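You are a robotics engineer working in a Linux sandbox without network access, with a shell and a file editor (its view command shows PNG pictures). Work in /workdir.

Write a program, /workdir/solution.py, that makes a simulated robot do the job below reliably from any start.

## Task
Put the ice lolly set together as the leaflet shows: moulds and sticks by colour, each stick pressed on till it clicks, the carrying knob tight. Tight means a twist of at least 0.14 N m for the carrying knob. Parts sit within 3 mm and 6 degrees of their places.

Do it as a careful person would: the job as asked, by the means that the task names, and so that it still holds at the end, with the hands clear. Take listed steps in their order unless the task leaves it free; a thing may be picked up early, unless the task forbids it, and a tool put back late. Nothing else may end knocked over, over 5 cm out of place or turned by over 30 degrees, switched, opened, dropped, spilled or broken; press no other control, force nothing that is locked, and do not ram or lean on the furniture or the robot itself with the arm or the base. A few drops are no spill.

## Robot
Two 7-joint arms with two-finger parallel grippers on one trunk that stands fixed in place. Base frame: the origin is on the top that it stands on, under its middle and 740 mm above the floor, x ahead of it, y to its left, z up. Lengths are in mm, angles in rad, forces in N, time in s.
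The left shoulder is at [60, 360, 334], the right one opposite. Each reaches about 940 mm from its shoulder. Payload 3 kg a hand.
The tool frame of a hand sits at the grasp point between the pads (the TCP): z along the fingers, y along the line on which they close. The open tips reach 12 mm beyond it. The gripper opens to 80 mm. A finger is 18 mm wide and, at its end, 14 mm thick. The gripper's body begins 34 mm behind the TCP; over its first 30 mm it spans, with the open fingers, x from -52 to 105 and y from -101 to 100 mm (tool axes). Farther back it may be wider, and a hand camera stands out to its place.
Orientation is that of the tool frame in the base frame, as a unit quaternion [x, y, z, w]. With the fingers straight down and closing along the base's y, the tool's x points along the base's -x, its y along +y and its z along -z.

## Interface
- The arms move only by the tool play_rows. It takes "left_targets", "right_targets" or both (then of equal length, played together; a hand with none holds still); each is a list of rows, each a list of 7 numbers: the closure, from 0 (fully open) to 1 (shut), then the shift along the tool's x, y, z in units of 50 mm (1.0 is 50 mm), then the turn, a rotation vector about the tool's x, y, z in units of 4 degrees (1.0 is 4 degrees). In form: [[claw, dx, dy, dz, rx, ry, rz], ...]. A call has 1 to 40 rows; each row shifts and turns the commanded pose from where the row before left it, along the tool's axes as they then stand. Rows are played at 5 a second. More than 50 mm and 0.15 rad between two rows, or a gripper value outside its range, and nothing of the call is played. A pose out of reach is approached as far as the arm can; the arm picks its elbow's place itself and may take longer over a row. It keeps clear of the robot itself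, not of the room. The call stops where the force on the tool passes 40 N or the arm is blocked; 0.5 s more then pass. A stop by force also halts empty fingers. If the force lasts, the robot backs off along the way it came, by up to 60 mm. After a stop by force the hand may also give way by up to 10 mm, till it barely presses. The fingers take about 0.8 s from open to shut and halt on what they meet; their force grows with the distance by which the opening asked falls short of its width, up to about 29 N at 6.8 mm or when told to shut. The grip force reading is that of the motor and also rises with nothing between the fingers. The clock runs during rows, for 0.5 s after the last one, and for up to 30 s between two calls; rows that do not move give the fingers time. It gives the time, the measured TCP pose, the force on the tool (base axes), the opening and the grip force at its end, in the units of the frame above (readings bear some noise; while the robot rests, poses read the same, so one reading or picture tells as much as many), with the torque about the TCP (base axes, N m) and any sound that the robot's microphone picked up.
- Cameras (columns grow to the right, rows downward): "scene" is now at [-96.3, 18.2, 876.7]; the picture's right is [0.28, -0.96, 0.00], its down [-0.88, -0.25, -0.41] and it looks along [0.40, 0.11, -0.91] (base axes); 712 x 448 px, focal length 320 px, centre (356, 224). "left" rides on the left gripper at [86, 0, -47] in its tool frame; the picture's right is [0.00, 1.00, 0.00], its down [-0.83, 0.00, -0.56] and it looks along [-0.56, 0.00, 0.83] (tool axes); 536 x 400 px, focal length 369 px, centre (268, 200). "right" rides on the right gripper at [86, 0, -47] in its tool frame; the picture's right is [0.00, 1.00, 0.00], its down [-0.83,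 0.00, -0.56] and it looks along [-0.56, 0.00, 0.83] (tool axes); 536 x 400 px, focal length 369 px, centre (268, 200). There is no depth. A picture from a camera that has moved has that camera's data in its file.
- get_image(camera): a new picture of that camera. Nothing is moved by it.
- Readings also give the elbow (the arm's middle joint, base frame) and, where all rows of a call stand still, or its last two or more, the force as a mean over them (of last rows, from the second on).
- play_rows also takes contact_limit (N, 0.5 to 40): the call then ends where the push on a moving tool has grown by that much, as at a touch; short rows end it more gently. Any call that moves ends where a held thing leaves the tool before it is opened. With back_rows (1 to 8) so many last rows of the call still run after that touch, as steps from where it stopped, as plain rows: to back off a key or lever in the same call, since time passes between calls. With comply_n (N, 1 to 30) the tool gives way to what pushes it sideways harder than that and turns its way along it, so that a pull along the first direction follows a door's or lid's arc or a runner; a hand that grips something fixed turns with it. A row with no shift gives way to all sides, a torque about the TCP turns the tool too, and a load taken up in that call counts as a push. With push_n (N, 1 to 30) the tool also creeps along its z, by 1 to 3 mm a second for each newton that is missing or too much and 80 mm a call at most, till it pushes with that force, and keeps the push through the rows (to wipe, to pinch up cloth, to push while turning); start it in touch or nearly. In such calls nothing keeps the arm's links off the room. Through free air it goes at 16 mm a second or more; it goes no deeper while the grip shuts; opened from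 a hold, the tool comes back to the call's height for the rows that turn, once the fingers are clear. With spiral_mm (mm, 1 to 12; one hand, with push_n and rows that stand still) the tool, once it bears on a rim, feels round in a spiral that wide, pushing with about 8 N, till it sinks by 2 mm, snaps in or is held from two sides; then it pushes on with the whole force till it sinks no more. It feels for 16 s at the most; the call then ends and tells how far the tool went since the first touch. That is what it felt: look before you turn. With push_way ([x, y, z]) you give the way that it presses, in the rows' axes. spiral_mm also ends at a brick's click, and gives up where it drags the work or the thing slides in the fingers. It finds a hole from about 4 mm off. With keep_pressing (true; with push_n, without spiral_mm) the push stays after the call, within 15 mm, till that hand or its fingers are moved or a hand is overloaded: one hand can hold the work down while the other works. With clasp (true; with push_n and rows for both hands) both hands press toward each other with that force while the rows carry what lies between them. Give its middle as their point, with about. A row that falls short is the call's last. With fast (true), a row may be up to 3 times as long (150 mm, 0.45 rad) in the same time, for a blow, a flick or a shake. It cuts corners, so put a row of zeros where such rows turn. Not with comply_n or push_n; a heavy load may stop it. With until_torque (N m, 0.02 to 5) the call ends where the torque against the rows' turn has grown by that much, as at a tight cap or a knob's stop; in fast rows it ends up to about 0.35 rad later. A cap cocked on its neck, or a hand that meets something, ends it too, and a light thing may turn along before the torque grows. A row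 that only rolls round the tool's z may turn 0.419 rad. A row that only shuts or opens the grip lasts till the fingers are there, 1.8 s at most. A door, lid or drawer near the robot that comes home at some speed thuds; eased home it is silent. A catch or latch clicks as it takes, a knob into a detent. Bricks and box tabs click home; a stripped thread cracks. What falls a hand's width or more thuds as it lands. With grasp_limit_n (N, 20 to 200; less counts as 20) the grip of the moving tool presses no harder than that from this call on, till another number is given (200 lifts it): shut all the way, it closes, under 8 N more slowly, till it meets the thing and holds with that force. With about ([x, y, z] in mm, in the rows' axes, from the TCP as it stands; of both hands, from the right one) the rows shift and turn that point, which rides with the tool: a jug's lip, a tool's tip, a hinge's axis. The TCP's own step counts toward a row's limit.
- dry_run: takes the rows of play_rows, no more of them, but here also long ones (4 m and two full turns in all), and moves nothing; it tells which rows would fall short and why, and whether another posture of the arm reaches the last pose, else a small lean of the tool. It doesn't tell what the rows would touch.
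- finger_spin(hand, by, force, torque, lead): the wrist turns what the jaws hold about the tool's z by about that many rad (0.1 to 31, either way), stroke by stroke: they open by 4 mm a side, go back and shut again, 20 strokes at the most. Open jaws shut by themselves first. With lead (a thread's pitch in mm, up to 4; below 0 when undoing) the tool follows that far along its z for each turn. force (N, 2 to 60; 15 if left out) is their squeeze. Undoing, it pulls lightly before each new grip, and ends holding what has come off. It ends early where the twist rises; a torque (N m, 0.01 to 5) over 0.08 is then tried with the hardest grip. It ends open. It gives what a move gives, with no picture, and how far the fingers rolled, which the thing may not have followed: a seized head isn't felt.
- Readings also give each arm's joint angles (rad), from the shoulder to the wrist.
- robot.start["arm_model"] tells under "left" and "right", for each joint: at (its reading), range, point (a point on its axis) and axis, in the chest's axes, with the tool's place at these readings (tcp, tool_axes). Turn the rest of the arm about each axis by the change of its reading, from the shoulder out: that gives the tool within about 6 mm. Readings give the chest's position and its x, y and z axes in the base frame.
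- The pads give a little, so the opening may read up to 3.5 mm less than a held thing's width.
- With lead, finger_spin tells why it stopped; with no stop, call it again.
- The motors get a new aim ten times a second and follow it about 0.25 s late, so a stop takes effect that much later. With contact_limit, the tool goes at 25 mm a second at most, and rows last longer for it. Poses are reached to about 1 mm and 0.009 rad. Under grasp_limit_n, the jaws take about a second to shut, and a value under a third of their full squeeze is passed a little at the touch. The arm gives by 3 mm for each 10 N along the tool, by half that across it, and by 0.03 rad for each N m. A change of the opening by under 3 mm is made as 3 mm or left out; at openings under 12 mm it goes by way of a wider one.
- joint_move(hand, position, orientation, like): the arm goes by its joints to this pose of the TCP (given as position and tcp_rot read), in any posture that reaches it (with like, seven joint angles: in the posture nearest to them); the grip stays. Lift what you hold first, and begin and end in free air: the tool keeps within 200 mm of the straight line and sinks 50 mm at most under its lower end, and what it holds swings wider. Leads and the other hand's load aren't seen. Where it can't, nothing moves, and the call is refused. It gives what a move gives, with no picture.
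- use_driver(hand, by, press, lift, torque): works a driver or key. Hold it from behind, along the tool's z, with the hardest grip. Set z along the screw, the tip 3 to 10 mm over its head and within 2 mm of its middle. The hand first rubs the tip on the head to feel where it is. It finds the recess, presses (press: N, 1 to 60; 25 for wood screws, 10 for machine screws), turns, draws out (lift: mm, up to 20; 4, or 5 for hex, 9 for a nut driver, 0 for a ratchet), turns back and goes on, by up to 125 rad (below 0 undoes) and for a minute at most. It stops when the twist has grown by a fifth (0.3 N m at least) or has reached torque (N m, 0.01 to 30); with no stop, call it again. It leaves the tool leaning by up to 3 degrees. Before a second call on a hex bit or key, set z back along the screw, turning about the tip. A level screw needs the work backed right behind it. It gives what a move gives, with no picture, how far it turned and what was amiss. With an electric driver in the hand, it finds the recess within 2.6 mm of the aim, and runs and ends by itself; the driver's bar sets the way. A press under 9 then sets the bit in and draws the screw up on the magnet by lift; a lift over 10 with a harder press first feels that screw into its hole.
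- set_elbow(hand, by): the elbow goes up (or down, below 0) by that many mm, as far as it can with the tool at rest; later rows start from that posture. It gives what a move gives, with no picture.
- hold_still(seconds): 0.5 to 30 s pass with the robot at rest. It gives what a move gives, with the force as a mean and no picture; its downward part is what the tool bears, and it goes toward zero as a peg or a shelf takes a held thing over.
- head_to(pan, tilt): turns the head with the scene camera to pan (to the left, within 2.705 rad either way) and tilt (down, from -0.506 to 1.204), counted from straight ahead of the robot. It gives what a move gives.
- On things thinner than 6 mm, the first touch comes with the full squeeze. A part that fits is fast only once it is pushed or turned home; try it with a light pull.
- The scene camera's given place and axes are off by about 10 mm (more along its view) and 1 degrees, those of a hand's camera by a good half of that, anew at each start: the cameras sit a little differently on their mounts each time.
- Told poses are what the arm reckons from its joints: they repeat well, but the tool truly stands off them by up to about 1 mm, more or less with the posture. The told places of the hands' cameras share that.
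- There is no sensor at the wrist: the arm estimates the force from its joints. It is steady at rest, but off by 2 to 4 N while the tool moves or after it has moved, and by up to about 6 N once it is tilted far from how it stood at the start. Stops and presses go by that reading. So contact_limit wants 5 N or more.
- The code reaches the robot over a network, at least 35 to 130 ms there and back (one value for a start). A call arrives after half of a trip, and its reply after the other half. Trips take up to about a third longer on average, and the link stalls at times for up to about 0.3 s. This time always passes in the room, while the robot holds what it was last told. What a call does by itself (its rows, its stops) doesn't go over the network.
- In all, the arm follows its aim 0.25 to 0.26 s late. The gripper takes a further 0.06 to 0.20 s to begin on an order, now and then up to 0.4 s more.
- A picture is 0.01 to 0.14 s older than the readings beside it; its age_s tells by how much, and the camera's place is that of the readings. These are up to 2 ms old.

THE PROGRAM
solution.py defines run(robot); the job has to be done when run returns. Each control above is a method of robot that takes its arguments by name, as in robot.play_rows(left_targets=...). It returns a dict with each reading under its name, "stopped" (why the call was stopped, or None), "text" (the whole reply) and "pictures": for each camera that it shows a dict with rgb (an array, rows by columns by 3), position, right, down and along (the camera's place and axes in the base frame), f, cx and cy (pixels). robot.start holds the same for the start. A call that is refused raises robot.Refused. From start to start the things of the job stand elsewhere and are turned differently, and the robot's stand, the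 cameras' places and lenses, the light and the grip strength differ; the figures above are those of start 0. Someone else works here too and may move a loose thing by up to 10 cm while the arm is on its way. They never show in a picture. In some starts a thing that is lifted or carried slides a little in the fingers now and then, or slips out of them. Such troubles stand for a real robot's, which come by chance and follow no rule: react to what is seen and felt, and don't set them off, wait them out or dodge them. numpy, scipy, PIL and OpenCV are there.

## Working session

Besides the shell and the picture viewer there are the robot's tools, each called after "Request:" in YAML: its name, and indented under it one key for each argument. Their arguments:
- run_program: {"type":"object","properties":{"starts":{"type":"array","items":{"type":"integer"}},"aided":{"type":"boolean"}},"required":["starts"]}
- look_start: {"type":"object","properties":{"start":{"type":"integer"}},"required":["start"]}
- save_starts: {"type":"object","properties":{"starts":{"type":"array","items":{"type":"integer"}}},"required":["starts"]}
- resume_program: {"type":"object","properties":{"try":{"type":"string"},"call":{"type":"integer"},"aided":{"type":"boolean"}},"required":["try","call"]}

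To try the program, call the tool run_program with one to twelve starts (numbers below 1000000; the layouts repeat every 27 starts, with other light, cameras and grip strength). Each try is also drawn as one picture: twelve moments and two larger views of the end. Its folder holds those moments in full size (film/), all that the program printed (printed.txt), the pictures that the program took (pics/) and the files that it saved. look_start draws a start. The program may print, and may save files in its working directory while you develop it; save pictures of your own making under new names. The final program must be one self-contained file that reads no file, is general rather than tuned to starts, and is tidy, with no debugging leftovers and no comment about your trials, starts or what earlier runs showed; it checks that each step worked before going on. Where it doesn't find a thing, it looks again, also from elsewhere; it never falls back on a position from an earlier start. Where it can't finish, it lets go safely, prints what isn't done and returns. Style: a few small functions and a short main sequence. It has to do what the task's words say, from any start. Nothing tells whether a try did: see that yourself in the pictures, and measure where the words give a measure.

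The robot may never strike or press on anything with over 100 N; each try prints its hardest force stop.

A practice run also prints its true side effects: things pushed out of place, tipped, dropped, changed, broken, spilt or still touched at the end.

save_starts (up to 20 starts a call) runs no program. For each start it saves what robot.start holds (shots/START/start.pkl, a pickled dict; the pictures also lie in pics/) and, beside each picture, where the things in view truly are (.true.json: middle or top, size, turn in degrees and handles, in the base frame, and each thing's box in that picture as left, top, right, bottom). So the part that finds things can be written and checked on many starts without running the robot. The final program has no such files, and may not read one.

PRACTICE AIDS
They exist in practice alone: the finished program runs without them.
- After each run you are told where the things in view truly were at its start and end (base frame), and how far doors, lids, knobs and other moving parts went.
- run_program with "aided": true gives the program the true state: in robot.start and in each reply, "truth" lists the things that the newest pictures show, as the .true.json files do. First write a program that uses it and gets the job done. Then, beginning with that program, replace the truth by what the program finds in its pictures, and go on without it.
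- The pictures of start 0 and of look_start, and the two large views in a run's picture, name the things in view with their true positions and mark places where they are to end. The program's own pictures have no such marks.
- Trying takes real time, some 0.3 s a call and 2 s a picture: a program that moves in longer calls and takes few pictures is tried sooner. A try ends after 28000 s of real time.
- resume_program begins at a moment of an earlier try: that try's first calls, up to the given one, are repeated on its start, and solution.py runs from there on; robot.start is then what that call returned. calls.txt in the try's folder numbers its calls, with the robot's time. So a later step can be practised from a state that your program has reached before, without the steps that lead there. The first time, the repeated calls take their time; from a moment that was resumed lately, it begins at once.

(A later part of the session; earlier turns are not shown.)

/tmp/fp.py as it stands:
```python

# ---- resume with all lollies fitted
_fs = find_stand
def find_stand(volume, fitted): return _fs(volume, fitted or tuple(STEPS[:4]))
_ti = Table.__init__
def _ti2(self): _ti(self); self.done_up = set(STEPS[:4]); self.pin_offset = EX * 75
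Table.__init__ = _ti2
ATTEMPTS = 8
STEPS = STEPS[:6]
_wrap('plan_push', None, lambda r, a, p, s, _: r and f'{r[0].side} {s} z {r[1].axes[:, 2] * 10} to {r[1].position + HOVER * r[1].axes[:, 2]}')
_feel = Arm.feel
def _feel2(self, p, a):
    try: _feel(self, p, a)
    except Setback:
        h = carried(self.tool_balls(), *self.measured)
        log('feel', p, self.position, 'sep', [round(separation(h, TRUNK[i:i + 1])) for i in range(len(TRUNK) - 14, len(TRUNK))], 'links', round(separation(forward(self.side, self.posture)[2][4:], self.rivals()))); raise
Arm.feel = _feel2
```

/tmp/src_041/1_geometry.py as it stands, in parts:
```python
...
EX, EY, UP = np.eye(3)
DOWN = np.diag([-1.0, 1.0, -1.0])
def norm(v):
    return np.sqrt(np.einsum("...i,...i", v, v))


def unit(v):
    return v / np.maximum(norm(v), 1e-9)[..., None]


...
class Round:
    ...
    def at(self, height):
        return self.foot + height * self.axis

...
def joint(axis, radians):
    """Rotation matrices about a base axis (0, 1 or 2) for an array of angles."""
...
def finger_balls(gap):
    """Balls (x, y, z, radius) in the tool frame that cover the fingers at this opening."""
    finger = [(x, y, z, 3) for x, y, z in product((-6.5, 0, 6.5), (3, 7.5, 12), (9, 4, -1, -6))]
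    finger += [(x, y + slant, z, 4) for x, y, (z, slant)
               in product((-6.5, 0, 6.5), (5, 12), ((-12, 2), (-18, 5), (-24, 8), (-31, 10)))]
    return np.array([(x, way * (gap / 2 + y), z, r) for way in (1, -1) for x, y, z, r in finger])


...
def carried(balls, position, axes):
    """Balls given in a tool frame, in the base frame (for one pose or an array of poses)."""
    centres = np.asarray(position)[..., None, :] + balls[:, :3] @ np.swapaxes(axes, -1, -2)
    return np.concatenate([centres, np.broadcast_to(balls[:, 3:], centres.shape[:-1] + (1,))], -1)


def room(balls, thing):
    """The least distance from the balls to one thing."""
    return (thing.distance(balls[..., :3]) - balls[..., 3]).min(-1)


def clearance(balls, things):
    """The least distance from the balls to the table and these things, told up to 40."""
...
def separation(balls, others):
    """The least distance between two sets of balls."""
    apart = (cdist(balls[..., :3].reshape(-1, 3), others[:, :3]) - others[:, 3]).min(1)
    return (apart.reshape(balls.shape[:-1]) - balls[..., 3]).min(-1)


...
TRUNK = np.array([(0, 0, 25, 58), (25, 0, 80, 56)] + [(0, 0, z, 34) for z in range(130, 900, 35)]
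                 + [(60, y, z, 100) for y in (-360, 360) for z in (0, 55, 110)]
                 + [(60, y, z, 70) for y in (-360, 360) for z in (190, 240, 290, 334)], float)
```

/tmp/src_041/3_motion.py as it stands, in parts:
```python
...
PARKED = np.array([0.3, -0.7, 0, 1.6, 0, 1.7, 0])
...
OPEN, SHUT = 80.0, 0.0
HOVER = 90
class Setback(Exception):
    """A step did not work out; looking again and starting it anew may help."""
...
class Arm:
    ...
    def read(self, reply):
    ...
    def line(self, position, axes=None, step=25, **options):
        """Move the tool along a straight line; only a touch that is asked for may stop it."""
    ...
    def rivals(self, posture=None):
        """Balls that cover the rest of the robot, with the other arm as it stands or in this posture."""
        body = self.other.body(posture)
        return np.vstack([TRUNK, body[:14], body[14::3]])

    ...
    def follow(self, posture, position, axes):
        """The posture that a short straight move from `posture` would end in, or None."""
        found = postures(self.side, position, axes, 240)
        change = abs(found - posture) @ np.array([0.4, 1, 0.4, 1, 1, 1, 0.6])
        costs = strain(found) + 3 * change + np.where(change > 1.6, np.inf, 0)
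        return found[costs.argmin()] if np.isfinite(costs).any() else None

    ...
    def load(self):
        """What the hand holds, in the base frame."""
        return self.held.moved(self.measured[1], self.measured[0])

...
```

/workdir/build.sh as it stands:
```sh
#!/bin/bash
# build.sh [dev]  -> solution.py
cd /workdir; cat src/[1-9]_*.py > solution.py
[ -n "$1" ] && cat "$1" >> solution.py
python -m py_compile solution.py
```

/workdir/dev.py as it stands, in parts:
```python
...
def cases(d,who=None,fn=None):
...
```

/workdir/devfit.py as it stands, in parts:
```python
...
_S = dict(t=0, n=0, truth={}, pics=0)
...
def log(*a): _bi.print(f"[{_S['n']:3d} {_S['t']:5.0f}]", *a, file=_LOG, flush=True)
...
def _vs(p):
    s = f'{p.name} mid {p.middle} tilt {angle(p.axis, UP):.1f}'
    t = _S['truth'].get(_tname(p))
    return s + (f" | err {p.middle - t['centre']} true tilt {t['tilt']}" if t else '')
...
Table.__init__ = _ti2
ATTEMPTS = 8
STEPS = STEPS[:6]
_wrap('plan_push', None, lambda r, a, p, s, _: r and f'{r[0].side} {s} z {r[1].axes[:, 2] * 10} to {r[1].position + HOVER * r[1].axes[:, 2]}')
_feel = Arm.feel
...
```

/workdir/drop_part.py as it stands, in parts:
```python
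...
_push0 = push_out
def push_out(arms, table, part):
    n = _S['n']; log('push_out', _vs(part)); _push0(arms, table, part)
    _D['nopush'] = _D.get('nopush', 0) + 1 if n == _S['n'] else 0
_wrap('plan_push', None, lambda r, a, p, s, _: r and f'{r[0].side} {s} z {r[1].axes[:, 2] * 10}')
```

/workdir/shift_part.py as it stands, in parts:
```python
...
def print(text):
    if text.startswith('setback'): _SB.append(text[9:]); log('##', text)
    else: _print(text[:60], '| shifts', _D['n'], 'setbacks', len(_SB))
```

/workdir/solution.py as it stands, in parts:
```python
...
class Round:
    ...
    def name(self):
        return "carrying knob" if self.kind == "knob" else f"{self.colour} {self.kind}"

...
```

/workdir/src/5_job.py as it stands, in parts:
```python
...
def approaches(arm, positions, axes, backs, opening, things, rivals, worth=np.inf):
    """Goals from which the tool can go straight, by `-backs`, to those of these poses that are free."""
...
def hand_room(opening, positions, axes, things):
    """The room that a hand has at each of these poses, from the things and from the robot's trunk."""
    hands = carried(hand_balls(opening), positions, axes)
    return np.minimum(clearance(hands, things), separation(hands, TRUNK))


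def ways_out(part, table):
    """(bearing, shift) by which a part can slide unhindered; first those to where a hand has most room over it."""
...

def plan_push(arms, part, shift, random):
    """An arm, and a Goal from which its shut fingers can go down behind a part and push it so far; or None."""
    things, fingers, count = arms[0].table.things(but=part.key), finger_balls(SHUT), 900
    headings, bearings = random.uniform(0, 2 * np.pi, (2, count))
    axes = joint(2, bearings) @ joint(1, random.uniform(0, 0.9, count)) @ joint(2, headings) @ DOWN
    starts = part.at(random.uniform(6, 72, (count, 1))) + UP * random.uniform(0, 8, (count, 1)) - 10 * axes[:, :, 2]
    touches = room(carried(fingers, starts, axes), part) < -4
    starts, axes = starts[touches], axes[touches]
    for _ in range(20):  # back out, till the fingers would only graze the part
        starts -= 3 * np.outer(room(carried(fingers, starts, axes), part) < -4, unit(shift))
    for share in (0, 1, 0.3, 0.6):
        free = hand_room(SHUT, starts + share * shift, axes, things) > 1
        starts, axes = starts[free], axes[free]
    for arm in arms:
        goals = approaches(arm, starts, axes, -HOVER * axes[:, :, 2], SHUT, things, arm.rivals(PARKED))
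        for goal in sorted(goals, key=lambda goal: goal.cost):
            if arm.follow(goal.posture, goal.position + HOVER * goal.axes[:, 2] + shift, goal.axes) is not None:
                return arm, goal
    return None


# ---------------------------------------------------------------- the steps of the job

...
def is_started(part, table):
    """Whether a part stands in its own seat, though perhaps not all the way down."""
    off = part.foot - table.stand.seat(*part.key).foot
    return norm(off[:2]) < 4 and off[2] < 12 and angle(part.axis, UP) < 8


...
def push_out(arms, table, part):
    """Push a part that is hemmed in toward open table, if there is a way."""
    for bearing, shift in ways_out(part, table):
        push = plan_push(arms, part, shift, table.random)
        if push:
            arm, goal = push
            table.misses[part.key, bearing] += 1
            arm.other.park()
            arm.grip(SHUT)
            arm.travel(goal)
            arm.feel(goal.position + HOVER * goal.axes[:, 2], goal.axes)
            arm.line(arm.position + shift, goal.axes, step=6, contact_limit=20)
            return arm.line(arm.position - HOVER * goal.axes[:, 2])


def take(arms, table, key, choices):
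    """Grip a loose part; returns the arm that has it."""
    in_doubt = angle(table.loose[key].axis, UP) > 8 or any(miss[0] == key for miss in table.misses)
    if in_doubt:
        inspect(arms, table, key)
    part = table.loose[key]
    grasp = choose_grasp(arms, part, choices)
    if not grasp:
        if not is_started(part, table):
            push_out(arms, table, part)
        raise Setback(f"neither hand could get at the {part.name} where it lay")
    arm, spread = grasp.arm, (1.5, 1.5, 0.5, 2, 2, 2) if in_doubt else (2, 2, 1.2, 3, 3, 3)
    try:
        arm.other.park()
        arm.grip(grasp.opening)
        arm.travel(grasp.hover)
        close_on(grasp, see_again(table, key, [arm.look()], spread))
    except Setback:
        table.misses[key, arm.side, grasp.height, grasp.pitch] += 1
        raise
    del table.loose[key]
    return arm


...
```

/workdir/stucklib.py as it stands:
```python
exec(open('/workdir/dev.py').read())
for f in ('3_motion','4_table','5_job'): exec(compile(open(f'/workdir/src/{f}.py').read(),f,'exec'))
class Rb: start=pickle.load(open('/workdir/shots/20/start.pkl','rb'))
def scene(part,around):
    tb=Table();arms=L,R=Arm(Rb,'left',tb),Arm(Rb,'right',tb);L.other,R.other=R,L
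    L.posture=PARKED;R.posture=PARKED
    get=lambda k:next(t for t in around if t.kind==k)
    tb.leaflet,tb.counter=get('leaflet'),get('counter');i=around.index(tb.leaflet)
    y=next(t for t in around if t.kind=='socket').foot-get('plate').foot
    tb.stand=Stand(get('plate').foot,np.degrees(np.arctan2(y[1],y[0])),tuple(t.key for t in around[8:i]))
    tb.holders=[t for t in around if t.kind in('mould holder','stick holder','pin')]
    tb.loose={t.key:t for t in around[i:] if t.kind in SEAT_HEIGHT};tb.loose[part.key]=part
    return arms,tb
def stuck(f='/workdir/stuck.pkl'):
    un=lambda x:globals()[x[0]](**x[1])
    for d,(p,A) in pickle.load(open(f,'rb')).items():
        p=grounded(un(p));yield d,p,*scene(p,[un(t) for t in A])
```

View /workdir/runs/045_start48/film.png

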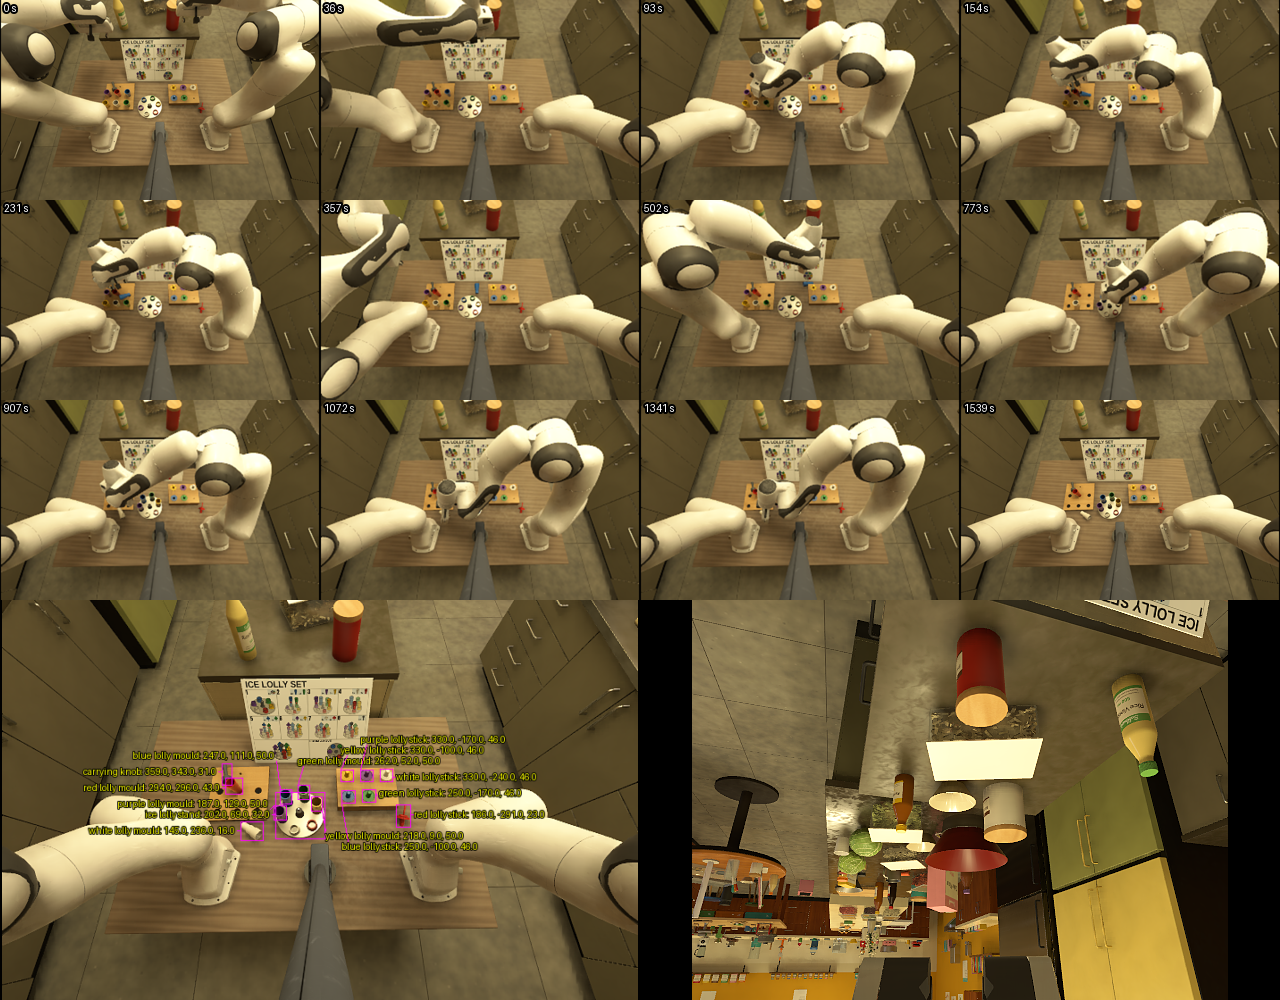

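```bash
cd /workdir; python - <<'E'
p='src/5_job.py';s=open(p).read()
a=s.index('def plan_push(');b=s.index('# ---------------------------------------------------------------- the steps')
s=s[:a]+'''def plan_push(arms, part, shift, play, random):
    """An arm, and a Goal from which its shut fingers can go down behind a part and push it so far; or None.

    On their way down the fingers pass the part with this much play; below 0 they graze it.
    """
    things, fingers, count = arms[0].table.things(but=part.key), finger_balls(SHUT), 900
    headings, bearings = random.uniform(0, 2 * np.pi, (2, count))
    axes = joint(2, bearings) @ joint(1, random.uniform(0, 0.9, count)) @ joint(2, headings) @ DOWN
    starts = part.at(random.uniform(6, 72, (count, 1))) + UP * random.uniform(-4, 6, (count, 1)) - 10 * axes[:, :, 2]
    for _ in range(25):
        rooms = [room(carried(fingers, starts - back * axes[:, :, 2], axes), part) for back in (0, 20)]
        starts -= 3 * np.outer(np.min(rooms, 0) < play, unit(shift))
    for share in (0, 1, 0.3, 0.6):
        free = hand_room(SHUT, starts + share * shift, axes, things) > 1
        starts, axes = starts[free], axes[free]
    for arm in arms:
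        goals = approaches(arm, starts, axes, -HOVER * axes[:, :, 2], SHUT, things, arm.rivals(PARKED))
        for goal in sorted(goals, key=lambda goal: goal.cost + (goal.position + HOVER * goal.axes[:, 2])[2] / 4):
            if arm.follow(goal.posture, goal.position + HOVER * goal.axes[:, 2] + shift, goal.axes) is not None:
                return arm, goal
    return None


'''+s[b:]
s=s.replace('''    for bearing, shift in ways_out(part, table):
        push = plan_push(arms, part, shift, table.random)
''','''    for play, (bearing, shift) in product((2, -4), ways_out(part, table)):
        push = plan_push(arms, part, shift, play, table.random)
''')
open(p,'w').write(s)
import pickle
out=pickle.load(open('stuck2.pkl','rb'))
C=pickle.load(open('/workdir/runs/045_start48/cases.pkl','rb'))
c=[c for c in C if c['who']=='see_again' and c['r'][0]>.3]
out['045_48a']=(c[0]['r'][1],c[0]['a'][2]);out['045_48b']=(c[-1]['r'][1],c[-1]['a'][2])
old=pickle.load(open('stuck.pkl','rb'))
out.update({k:v for k,v in old.items() if k[-2:] in('33','36','42')})
pickle.dump(out,open('stuck3.pkl','wb'))
E
cat > /tmp/s3.py <<'E'
exec(open('/workdir/stucklib.py').read())
for d,p,arms,tb in list(stuck(*sys.argv[2:]))[int(sys.argv[1])::2]:
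    t=time.time();W=ways_out(p,tb);r=None
    for play,(b,s) in product((2,-4),W):
        r=plan_push(arms,p,s,play,tb.random)
        if r: break
    print(d,p.middle,'push',len(W),r and (play,b,round(norm(s)),r[0].side,r[1].axes[:,2],r[1].position+HOVER*r[1].axes[:,2],round(r[1].cost,1)),f'{time.time()-t:.0f}s',flush=True)
E
export OMP_NUM_THREADS=1; (python /tmp/s3.py 0 stuck3.pkl > /tmp/o1 & python /tmp/s3.py 1 stuck3.pkl > /tmp/o2; wait); cat /tmp/o1 /tmp/o2
```

```text
040_28 [342.3   25.06  31.12] push 0 None 0s
040_48 [149.19 279.78  17.51] push 23 (-4, 195, 35, 'right', array([-0.09,  0.5 , -0.86]), array([172.21, 269.58,  32.26]), np.float64(2.9)) 27s
045_48b [146.53 238.33  16.21] push 24 (2, 240, 70, 'right', array([-0.41,  0.08, -0.91]), array([177.33, 286.77,  32.71]), np.float64(5.3)) 2s
038_start36 [ 396.39 -212.86   27.76] push 6 (2, 270, 110, 'left', array([ 0.1 , -0.03, -0.99]), array([ 402.48, -158.49,   26.95]), np.float64(1.3)) 1s
040_45 [302.81  -1.33  30.9 ] push 0 None 0s
045_48a [159.28 264.28  24.63] push 28 (2, 255, 70, 'right', array([-0.24,  0.23, -0.94]), array([197.45, 307.75,  40.43]), np.float64(1.8)) 3s
038_start33 [439.3   11.27  15.01] push 19 (2, 90, 35, 'left', array([ 0.11,  0.19, -0.98]), array([440.53, -48.37,  30.62]), np.float64(1.7)) 12s
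038_start42 [181.08 310.41  32.22] push 43 (2, 255, 35, 'left', array([-0.47, -0.31, -0.83]), array([200.47, 367.71,  36.35]), np.float64(7.0)) 11s
```

```bash
cd /workdir; sed -i 's/lambda r, a, p, s, _:/lambda r, a, p, s, *_:/' /tmp/fp.py drop_part.py; cat devlog.py /tmp/fp.py > devfit.py; ./build.sh devfit.py
```

```text
(no output)
```

Request:
resume_program:
  try: "runs/040_start48"
  call: 488
  aided: true

```text
start 48: the program ran to its end; ended at 1573 s after 409 calls; force stops 0; side effects: none; picture: runs/046_start48/film.png
truly, at the start (base frame, mm): ice lolly stand middle [206.0, 70.0, 32.0], turned -79.0 degrees; red lolly mould middle [293.0, 291.0, 42.0], turned -90.0 degrees; yellow lolly mould middle [213.0, 360.0, 42.0], turned -90.0 degrees; green lolly mould middle [214.0, 220.0, 42.0], turned -90.0 degrees; blue lolly mould middle [294.0, 221.0, 42.0], turned -90.0 degrees; purple lolly mould middle [293.0, 361.0, 42.0], turned -90.0 degrees; white lolly mould middle [213.0, 290.0, 42.0], turned -90.0 degrees; red lolly stick middle [186.0, -291.0, 23.0], turned -168.0 degrees; yellow lolly stick middle [330.0, -100.0, 46.0], turned -90.0 degrees; green lolly stick middle [250.0, -170.0, 46.0], turned -90.0 degrees; blue lolly stick middle [250.0, -100.0, 46.0], turned -90.0 degrees; purple lolly stick middle [330.0, -170.0, 46.0], turned -90.0 degrees; white lolly stick middle [330.0, -240.0, 46.0], turned -90.0 degrees; carrying knob middle [361.0, 336.0, 31.0], turned 22.0 degrees; bread crumbs canister middle [750.0, -100.0, 285.0], turned 19.0 degrees; rice vinegar bottle middle [750.0, 250.0, 320.0], turned -11.0 degrees
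truly, at the end (base frame, mm): ice lolly stand middle [202.0, 69.0, 32.0], turned -76.0 degrees; red lolly mould middle [294.0, 296.0, 43.0], turned -86.0 degrees; yellow lolly mould middle [218.0, 9.0, 50.0], turned -77.0 degrees; green lolly mould middle [262.0, 52.0, 50.0], turned -87.0 degrees; blue lolly mould middle [247.0, 111.0, 50.0], turned -175.0 degrees; purple lolly mould middle [187.0, 129.0, 50.0], turned -20.0 degrees; white lolly mould middle [128.0, 222.0, 16.0], turned -51.0 degrees; red lolly stick middle [186.0, -291.0, 23.0], turned -168.0 degrees; yellow lolly stick middle [330.0, -100.0, 46.0], turned -90.0 degrees; green lolly stick middle [250.0, -170.0, 46.0], turned -90.0 degrees; blue lolly stick middle [250.0, -100.0, 46.0], turned -90.0 degrees; purple lolly stick middle [330.0, -170.0, 46.0], turned -90.0 degrees; white lolly stick middle [330.0, -240.0, 46.0], turned -90.0 degrees; carrying knob middle [359.0, 343.0, 31.0], turned 90.0 degrees
setback: neither hand could get at the white mould where it lay
setback: the right hand met something on its way
setback: the right hand met something on its way
setback: neither hand could get at the white mould where it lay
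setback: the left arm found no way
setback: the left arm found no way
setback: the left arm found no way
setback: the left arm found no way
not done: white mould, red mould
```

```bash
cd /workdir; grep -E "push|feel|play_rows|choose|see_again" runs/046_start48/log.txt | cut -c1-200
```

```text
[ 63   887] see_again -> white mould mid [159.3 264.2  24.9] tilt 99.4 | err [ 0.3 -0.8  0.9] true tilt 99 score 0.56 
[ 63   887] choose_grasp -> None (23s)
[ 63   887] plan_push -> right [-18.1 -67.6   0. ] z [-2.4  2.3 -9.4] to [197.4 307.6  40.9] 
[103   971] see_again -> white mould mid [148.8 246.1  16.3] tilt 83.0 | err [0.8 0.1 0.3] true tilt 83 score 0.46 
[103   971] choose_grasp -> None (23s)
[103   971] plan_push -> right [-35.  -60.6   0. ] z [-5.2 -0.7 -8.5] to [167.4 283.2  32.6] 
[109  1014] feel [167.4 283.2  32.6] [170.6 283.9  38.1] sep [477, 469, 467, 25, 17, 7, 501, 508, 519, 531, 62, 92, 119, 146] links 40
[145  1065] see_again -> white mould mid [149.  246.6  16.2] tilt 83.2 | err [1.  0.6 0.2] true tilt 83 score 0.46 
[145  1065] choose_grasp -> None (23s)
[145  1065] plan_push -> right [-17.5 -30.3   0. ] z [-2.5  2.1 -9.5] to [182.9 294.6  30.9] 
[150  1105] feel [182.9 294.6  30.9] [184.8 293.3  38. ] sep [466, 457, 453, 31, 17, 6, 486, 494, 503, 514, 59, 82, 104, 131] links 39
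[186  1155] see_again -> white mould mid [148.8 246.5  16.3] tilt 83.1 | err [0.8 0.5 0.3] true tilt 83 score 0.46 
[186  1155] choose_grasp -> None (23s)
[186  1155] plan_push -> right [-24.7 -24.7   0. ] z [-3.4  2.  -9.2] to [189.3 285.4  31.5] 
[231  1252] see_again -> white mould mid [129.  222.3  16.5] tilt 82.8 | err [1.  0.3 0.5] true tilt 83 score 0.54 
[231  1252] choose_grasp -> left h66 pitch -30 d10 open 47 cost 31.9 z [ 7.3  3.7 -5.8] (14s)
[278  1340] see_again -> white mould mid [129.3 222.3  16.4] tilt 83.0 | err [1.3 0.3 0.4] true tilt 83 score 0.54 
[278  1340] choose_grasp -> left h66 pitch -30 d10 open 47 cost 34.0 z [ 7.3  3.7 -5.8] (15s)
[326  1430] see_again -> white mould mid [129.4 222.1  16.5] tilt 82.7 | err [1.4 0.1 0.5] true tilt 83 score 0.54 
[326  1430] choose_grasp -> left h66 pitch -30 d10 open 47 cost 36.0 z [ 7.3  3.7 -5.8] (17s)
[373  1522] see_again -> white mould mid [129.1 222.1  16.7] tilt 82.5 | err [1.1 0.1 0.7] true tilt 83 score 0.55 
[373  1522] choose_grasp -> left h66 pitch -30 d10 open 47 cost 38.3 z [ 7.2  3.7 -5.8] (21s)
```

```bash
cd /workdir; python - <<'E'
p='src/5_job.py';s=open(p).read()
s=s.replace('''    return np.minimum(clearance(hands, things), separation(hands, TRUNK))''','''    return np.minimum(clearance(hands, things), separation(hands, TRUNK) - 9)''')
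s=s.replace('''    """Push a part that is hemmed in toward open table, if there is a way."""
''','''    """Push a part that is hemmed in toward open table; tells whether there was a way to."""
''')
s=s.replace('''            return arm.line(arm.position - HOVER * goal.axes[:, 2])
''','''            arm.line(arm.position - HOVER * goal.axes[:, 2])
            return True
    return False
''')
s=s.replace('''    if not grasp:
        if not is_started(part, table):
            push_out(arms, table, part)
        raise Setback(f"neither hand could get at the {part.name} where it lay")
''','''    way = grasp and (key, grasp.arm.side, grasp.height, grasp.pitch)
    if (not grasp or table.misses[way] > 1) and not is_started(part, table) and push_out(arms, table, part):
        raise Setback(f"the {part.name} was pushed out to be taken anew")
    if not grasp:
        raise Setback(f"neither hand can get at the {part.name}")
''')
s=s.replace("        table.misses[key, arm.side, grasp.height, grasp.pitch] += 1\n        raise","        table.misses[way] += 1\n        raise")
open(p,'w').write(s)
p='drop_part.py';s=open(p).read()
s=s.replace("log('push_out', _vs(part)); _push0(arms, table, part)","log('push_out', _vs(part)); r = _push0(arms, table, part)").replace("if n == _S['n'] else 0\n","if n == _S['n'] else 0\n    return r\n")
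open(p,'w').write(s)
E
sed -i 's/ATTEMPTS = 8/ATTEMPTS = 12/' /tmp/fp.py; cat devlog.py /tmp/fp.py > devfit.py; ./build.sh devfit.py; awk 'length>120' src/*.py
```

```text
(no output)
```

Request:
resume_program:
  try: "runs/040_start48"
  call: 488
  aided: true

```text
start 48: the program ran to its end; ended at 1856 s after 479 calls; force stops 0; side effects: none; picture: runs/047_start48/film.png
truly, at the start (base frame, mm): ice lolly stand middle [206.0, 70.0, 32.0], turned -79.0 degrees; red lolly mould middle [293.0, 291.0, 42.0], turned -90.0 degrees; yellow lolly mould middle [213.0, 360.0, 42.0], turned -90.0 degrees; green lolly mould middle [214.0, 220.0, 42.0], turned -90.0 degrees; blue lolly mould middle [294.0, 221.0, 42.0], turned -90.0 degrees; purple lolly mould middle [293.0, 361.0, 42.0], turned -90.0 degrees; white lolly mould middle [213.0, 290.0, 42.0], turned -90.0 degrees; red lolly stick middle [186.0, -291.0, 23.0], turned -168.0 degrees; yellow lolly stick middle [330.0, -100.0, 46.0], turned -90.0 degrees; green lolly stick middle [250.0, -170.0, 46.0], turned -90.0 degrees; blue lolly stick middle [250.0, -100.0, 46.0], turned -90.0 degrees; purple lolly stick middle [330.0, -170.0, 46.0], turned -90.0 degrees; white lolly stick middle [330.0, -240.0, 46.0], turned -90.0 degrees; carrying knob middle [361.0, 336.0, 31.0], turned 22.0 degrees; bread crumbs canister middle [750.0, -100.0, 285.0], turned 19.0 degrees; rice vinegar bottle middle [750.0, 250.0, 320.0], turned -11.0 degrees
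truly, at the end (base frame, mm): ice lolly stand middle [202.0, 69.0, 32.0], turned -76.0 degrees; red lolly mould middle [294.0, 296.0, 43.0], turned -86.0 degrees; yellow lolly mould middle [218.0, 9.0, 50.0], turned -77.0 degrees; green lolly mould middle [262.0, 52.0, 50.0], turned -88.0 degrees; blue lolly mould middle [247.0, 111.0, 50.0], turned -175.0 degrees; purple lolly mould middle [187.0, 129.0, 50.0], turned -20.0 degrees; white lolly mould middle [121.0, 263.0, 16.0], turned -46.0 degrees; red lolly stick middle [186.0, -291.0, 23.0], turned -168.0 degrees; yellow lolly stick middle [330.0, -100.0, 46.0], turned -90.0 degrees; green lolly stick middle [250.0, -170.0, 46.0], turned -90.0 degrees; blue lolly stick middle [250.0, -100.0, 46.0], turned -90.0 degrees; purple lolly stick middle [330.0, -170.0, 46.0], turned -90.0 degrees; white lolly stick middle [330.0, -240.0, 46.0], turned -90.0 degrees; carrying knob middle [359.0, 343.0, 31.0], turned 90.0 degrees
setback: the white mould was pushed out to be taken anew
setback: neither hand can get at the white mould
setback: neither hand can get at the white mould
setback: the white mould was pushed out to be taken anew
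setback: the white mould was pushed out to be taken anew
setback: the left hand met something on its way
setback: neither hand can get at the white mould
setback: neither hand can get at the white mould
setback: neither hand can get at the white mould
setback: neither hand can get at the white mould
setback: the white mould was pushed out to be taken anew
setback: neither hand can get at the white mould
not done: white mould, red mould
```

```bash
cd /workdir; grep -E "push|feel|play_rows|choose|!!" runs/047_start48/log.txt | cut -c1-170
```

```text
[ 63   887] choose_grasp -> None (22s)
[ 63   887] plan_push -> right [-18.1 -67.6   0. ] z [-2.4  2.3 -9.4] to [197.4 307.9  40.5] 
[ 68   924] !! take the white mould was pushed out to be taken anew
[103   972] choose_grasp -> None (22s)
[103   972] !! take neither hand can get at the white mould
[138  1052] choose_grasp -> None (23s)
[138  1052] !! take neither hand can get at the white mould
[173  1130] choose_grasp -> None (23s)
[173  1130] plan_push -> right [-30.3 -17.5   0. ] z [-1.9  3.6 -9.1] to [173.4 263.4  34.7] 
[178  1171] !! take the white mould was pushed out to be taken anew
[215  1224] choose_grasp -> None (22s)
[215  1224] plan_push -> left [24.7 24.7  0. ] z [-2.9  4.9 -8.2] to [ 82.6 191.2  26.5] 
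[226  1276] !! take the white mould was pushed out to be taken anew
[258  1320] choose_grasp -> None (22s)
[258  1320] plan_push -> left [-33.8  -9.1   0. ] z [-0.5  5.6 -8.3] to [164.9 264.2  29.2] 
[268  1371] feel [164.9 264.2  29.2] [167.8 232.6  77.7] sep [373, 359, 350, 70, 53, 49, 379, 385, 396, 410, 82, 92, 113, 135] links 80
[268  1371] !! take the left hand met something on its way
[303  1420] choose_grasp -> None (21s)
[303  1420] !! take neither hand can get at the white mould
[336  1497] choose_grasp -> None (19s)
[336  1497] !! take neither hand can get at the white mould
[369  1575] choose_grasp -> None (24s)
[369  1575] !! take neither hand can get at the white mould
[402  1653] choose_grasp -> None (26s)
[402  1653] !! take neither hand can get at the white mould
[435  1728] choose_grasp -> None (27s)
[435  1728] plan_push -> right [-30.3 -17.5   0. ] z [-2.   3.4 -9.2] to [172.4 264.2  31.3] 
[440  1769] !! take the white mould was pushed out to be taken anew
[475  1818] choose_grasp -> None (27s)
[475  1818] !! take neither hand can get at the white mould
```

```bash
cd /workdir; ./build.sh; python - <<'E'
import ast,re,collections
src=open('/workdir/solution.py').read();t=ast.parse(src)
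names=collections.Counter(n.id for n in ast.walk(t) if isinstance(n,ast.Name) and isinstance(n.ctx,ast.Load))
names.update(n.attr for n in ast.walk(t) if isinstance(n,ast.Attribute) and isinstance(n.ctx,ast.Load))
for n in ast.walk(t):
    if isinstance(n,(ast.FunctionDef,ast.ClassDef)) and not names[n.name] and not n.name.startswith('__'): print('unused def',n.name)
    if isinstance(n,(ast.Import,ast.ImportFrom)):
        for a in n.names:
            if not names[a.asname or a.name]: print('unused import',a.name)
    if isinstance(n,ast.Attribute) and isinstance(n.ctx,ast.Store) and not names[n.attr]: print('unused attr',n.attr)
    if isinstance(n,ast.FunctionDef):
        used={m.id for m in ast.walk(n) if isinstance(m,ast.Name) and isinstance(m.ctx,ast.Load)}
        for m in ast.walk(n):
            if isinstance(m,ast.Name) and isinstance(m.ctx,ast.Store) and m.id not in used and m.id!='_': print('unused local',n.name,m.id)
        for a in n.args.args:
            if a.arg not in used and a.arg!='self': print('unused arg',n.name,a.arg)
        if n.end_lineno-n.lineno>28: print('long',n.name,n.end_lineno-n.lineno)
for n in t.body:
    if isinstance(n,ast.Assign):
        for m in ast.walk(n.targets[0]):
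            if isinstance(m,ast.Name) and not names[m.id]: print('unused global',m.id)
E
grep -n -i -E "truth|open\(|pickle|start [0-9]|run [0-9]|debug|TODO|print" solution.py; awk 'length>120' solution.py; wc -l solution.py; grep -n "#" solution.py | grep -v -- "-----" | cut -c1-170
```

```text
long postures 30
unused def run
unused arg outline eye
unused local search score
unused local search score
1703:    """Run a step; tells whether it went through, and prints why if it did not."""
1707:        print(f"setback: {setback}")
1719:    print("the set is put together" if done else f"not done: {', '.join(left_over) or 'the last look-over'}")
1719 solution.py
50:# Outlines of the round things as (height, radius), from their lower end up.
63:# Rings (height, radius) that show on their upper faces.
65:# The same things as stacks of cylinders (from, to, radius), for keeping clear of them.
77:LEAFLET_LEAN = 148  # how far the card's top edge stands behind its bottom edge
184:            heights = np.resize(heights[[0, -1]], 54)  # stood on its head, it shows mainly its two ends
188:            heights[:] = 74  # seen from above, its glossy side mirrors the table
362:    # With the upper arm about upright, the first and the third joint turn about one axis; the first is to do it.
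439:# Balls that cover the mast with its foot, and the two arm bases.
447:# Each colour as a line, from pale to deep, in (log red/green, log green/blue) beside the table's colour.
702:# Ways for a part to rest, as (tilts, heights of its lowest point, how many guesses are worth a close match).
1037:# Spots (x, y) that the left hand's camera looks at from high up, with the hand's yaw and lean; mirrored for the right.
1246:# Heights above a part's foot at which it is held: to be put in, to be handed over, or only to be laid elsewhere.
1328:        return None  # the fingers would be in the way, or the camera would see the part only end on
1431:# For each kind, the height of its foot where it meets the rim of its seat, where it comes to rest unforced,
1432:# and below which it is surely in.
1436:TIGHT = 0.14  # N m
```

```bash
cd /workdir && head -40 solution.py && wc -l solution.py && cat build.sh && ls
```

```text
"""Assemble the ice lolly set: six moulds, six sticks and the carrying knob, in the leaflet's order.

Lengths are in mm and, unless a name says otherwise, in the robot's base frame.
"""
from collections import Counter
from dataclasses import dataclass, field, replace
from functools import cache
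from itertools import islice, product

import cv2
import numpy as np
from scipy.ndimage import gaussian_filter
from scipy.spatial.distance import cdist
from scipy.spatial.transform import Rotation

# ---------------------------------------------------------------- geometry

EX, EY, UP = np.eye(3)
DOWN = np.diag([-1.0, 1.0, -1.0])


def norm(v):
    return np.sqrt(np.einsum("...i,...i", v, v))


def unit(v):
    return v / np.maximum(norm(v), 1e-9)[..., None]


def turn(axis, degrees):
    return Rotation.from_rotvec(np.radians(degrees) * np.asarray(axis, float)).as_matrix()


def angle(a, b):
    return np.degrees(np.arccos(np.clip(unit(a) @ unit(b), -1, 1)))


def frame(axis, toward=EX):
    """Axes (as columns) with z along `axis` and x as near to `toward` as may be."""
    y = np.cross(axis, toward)
1719 solution.py
#!/bin/bash
# build.sh [dev]  -> solution.py
cd /workdir; cat src/[1-9]_*.py > solution.py
[ -n "$1" ] && cat "$1" >> solution.py
python -m py_compile solution.py
__pycache__
base.py
build.sh
collect_main.py
crop.py
dev.py
devdrop.py
devfit.py
devlog.py
devshift.py
drop_part.py
exp_like.py
exp_path.py
exp_path2.py
exp_path3.py
exp_spin.py
exp_twist.py
fitted_part.py
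kin.py
mont.py
pics
runs
shift_part.py
shots
showcases.py
solution.py
src
start0
stuck.pkl
stuck2.pkl
stuck3.pkl
stucklib.py
t1.py
test_find.py
test_near.py
test_plan.py
v
vis.py
```

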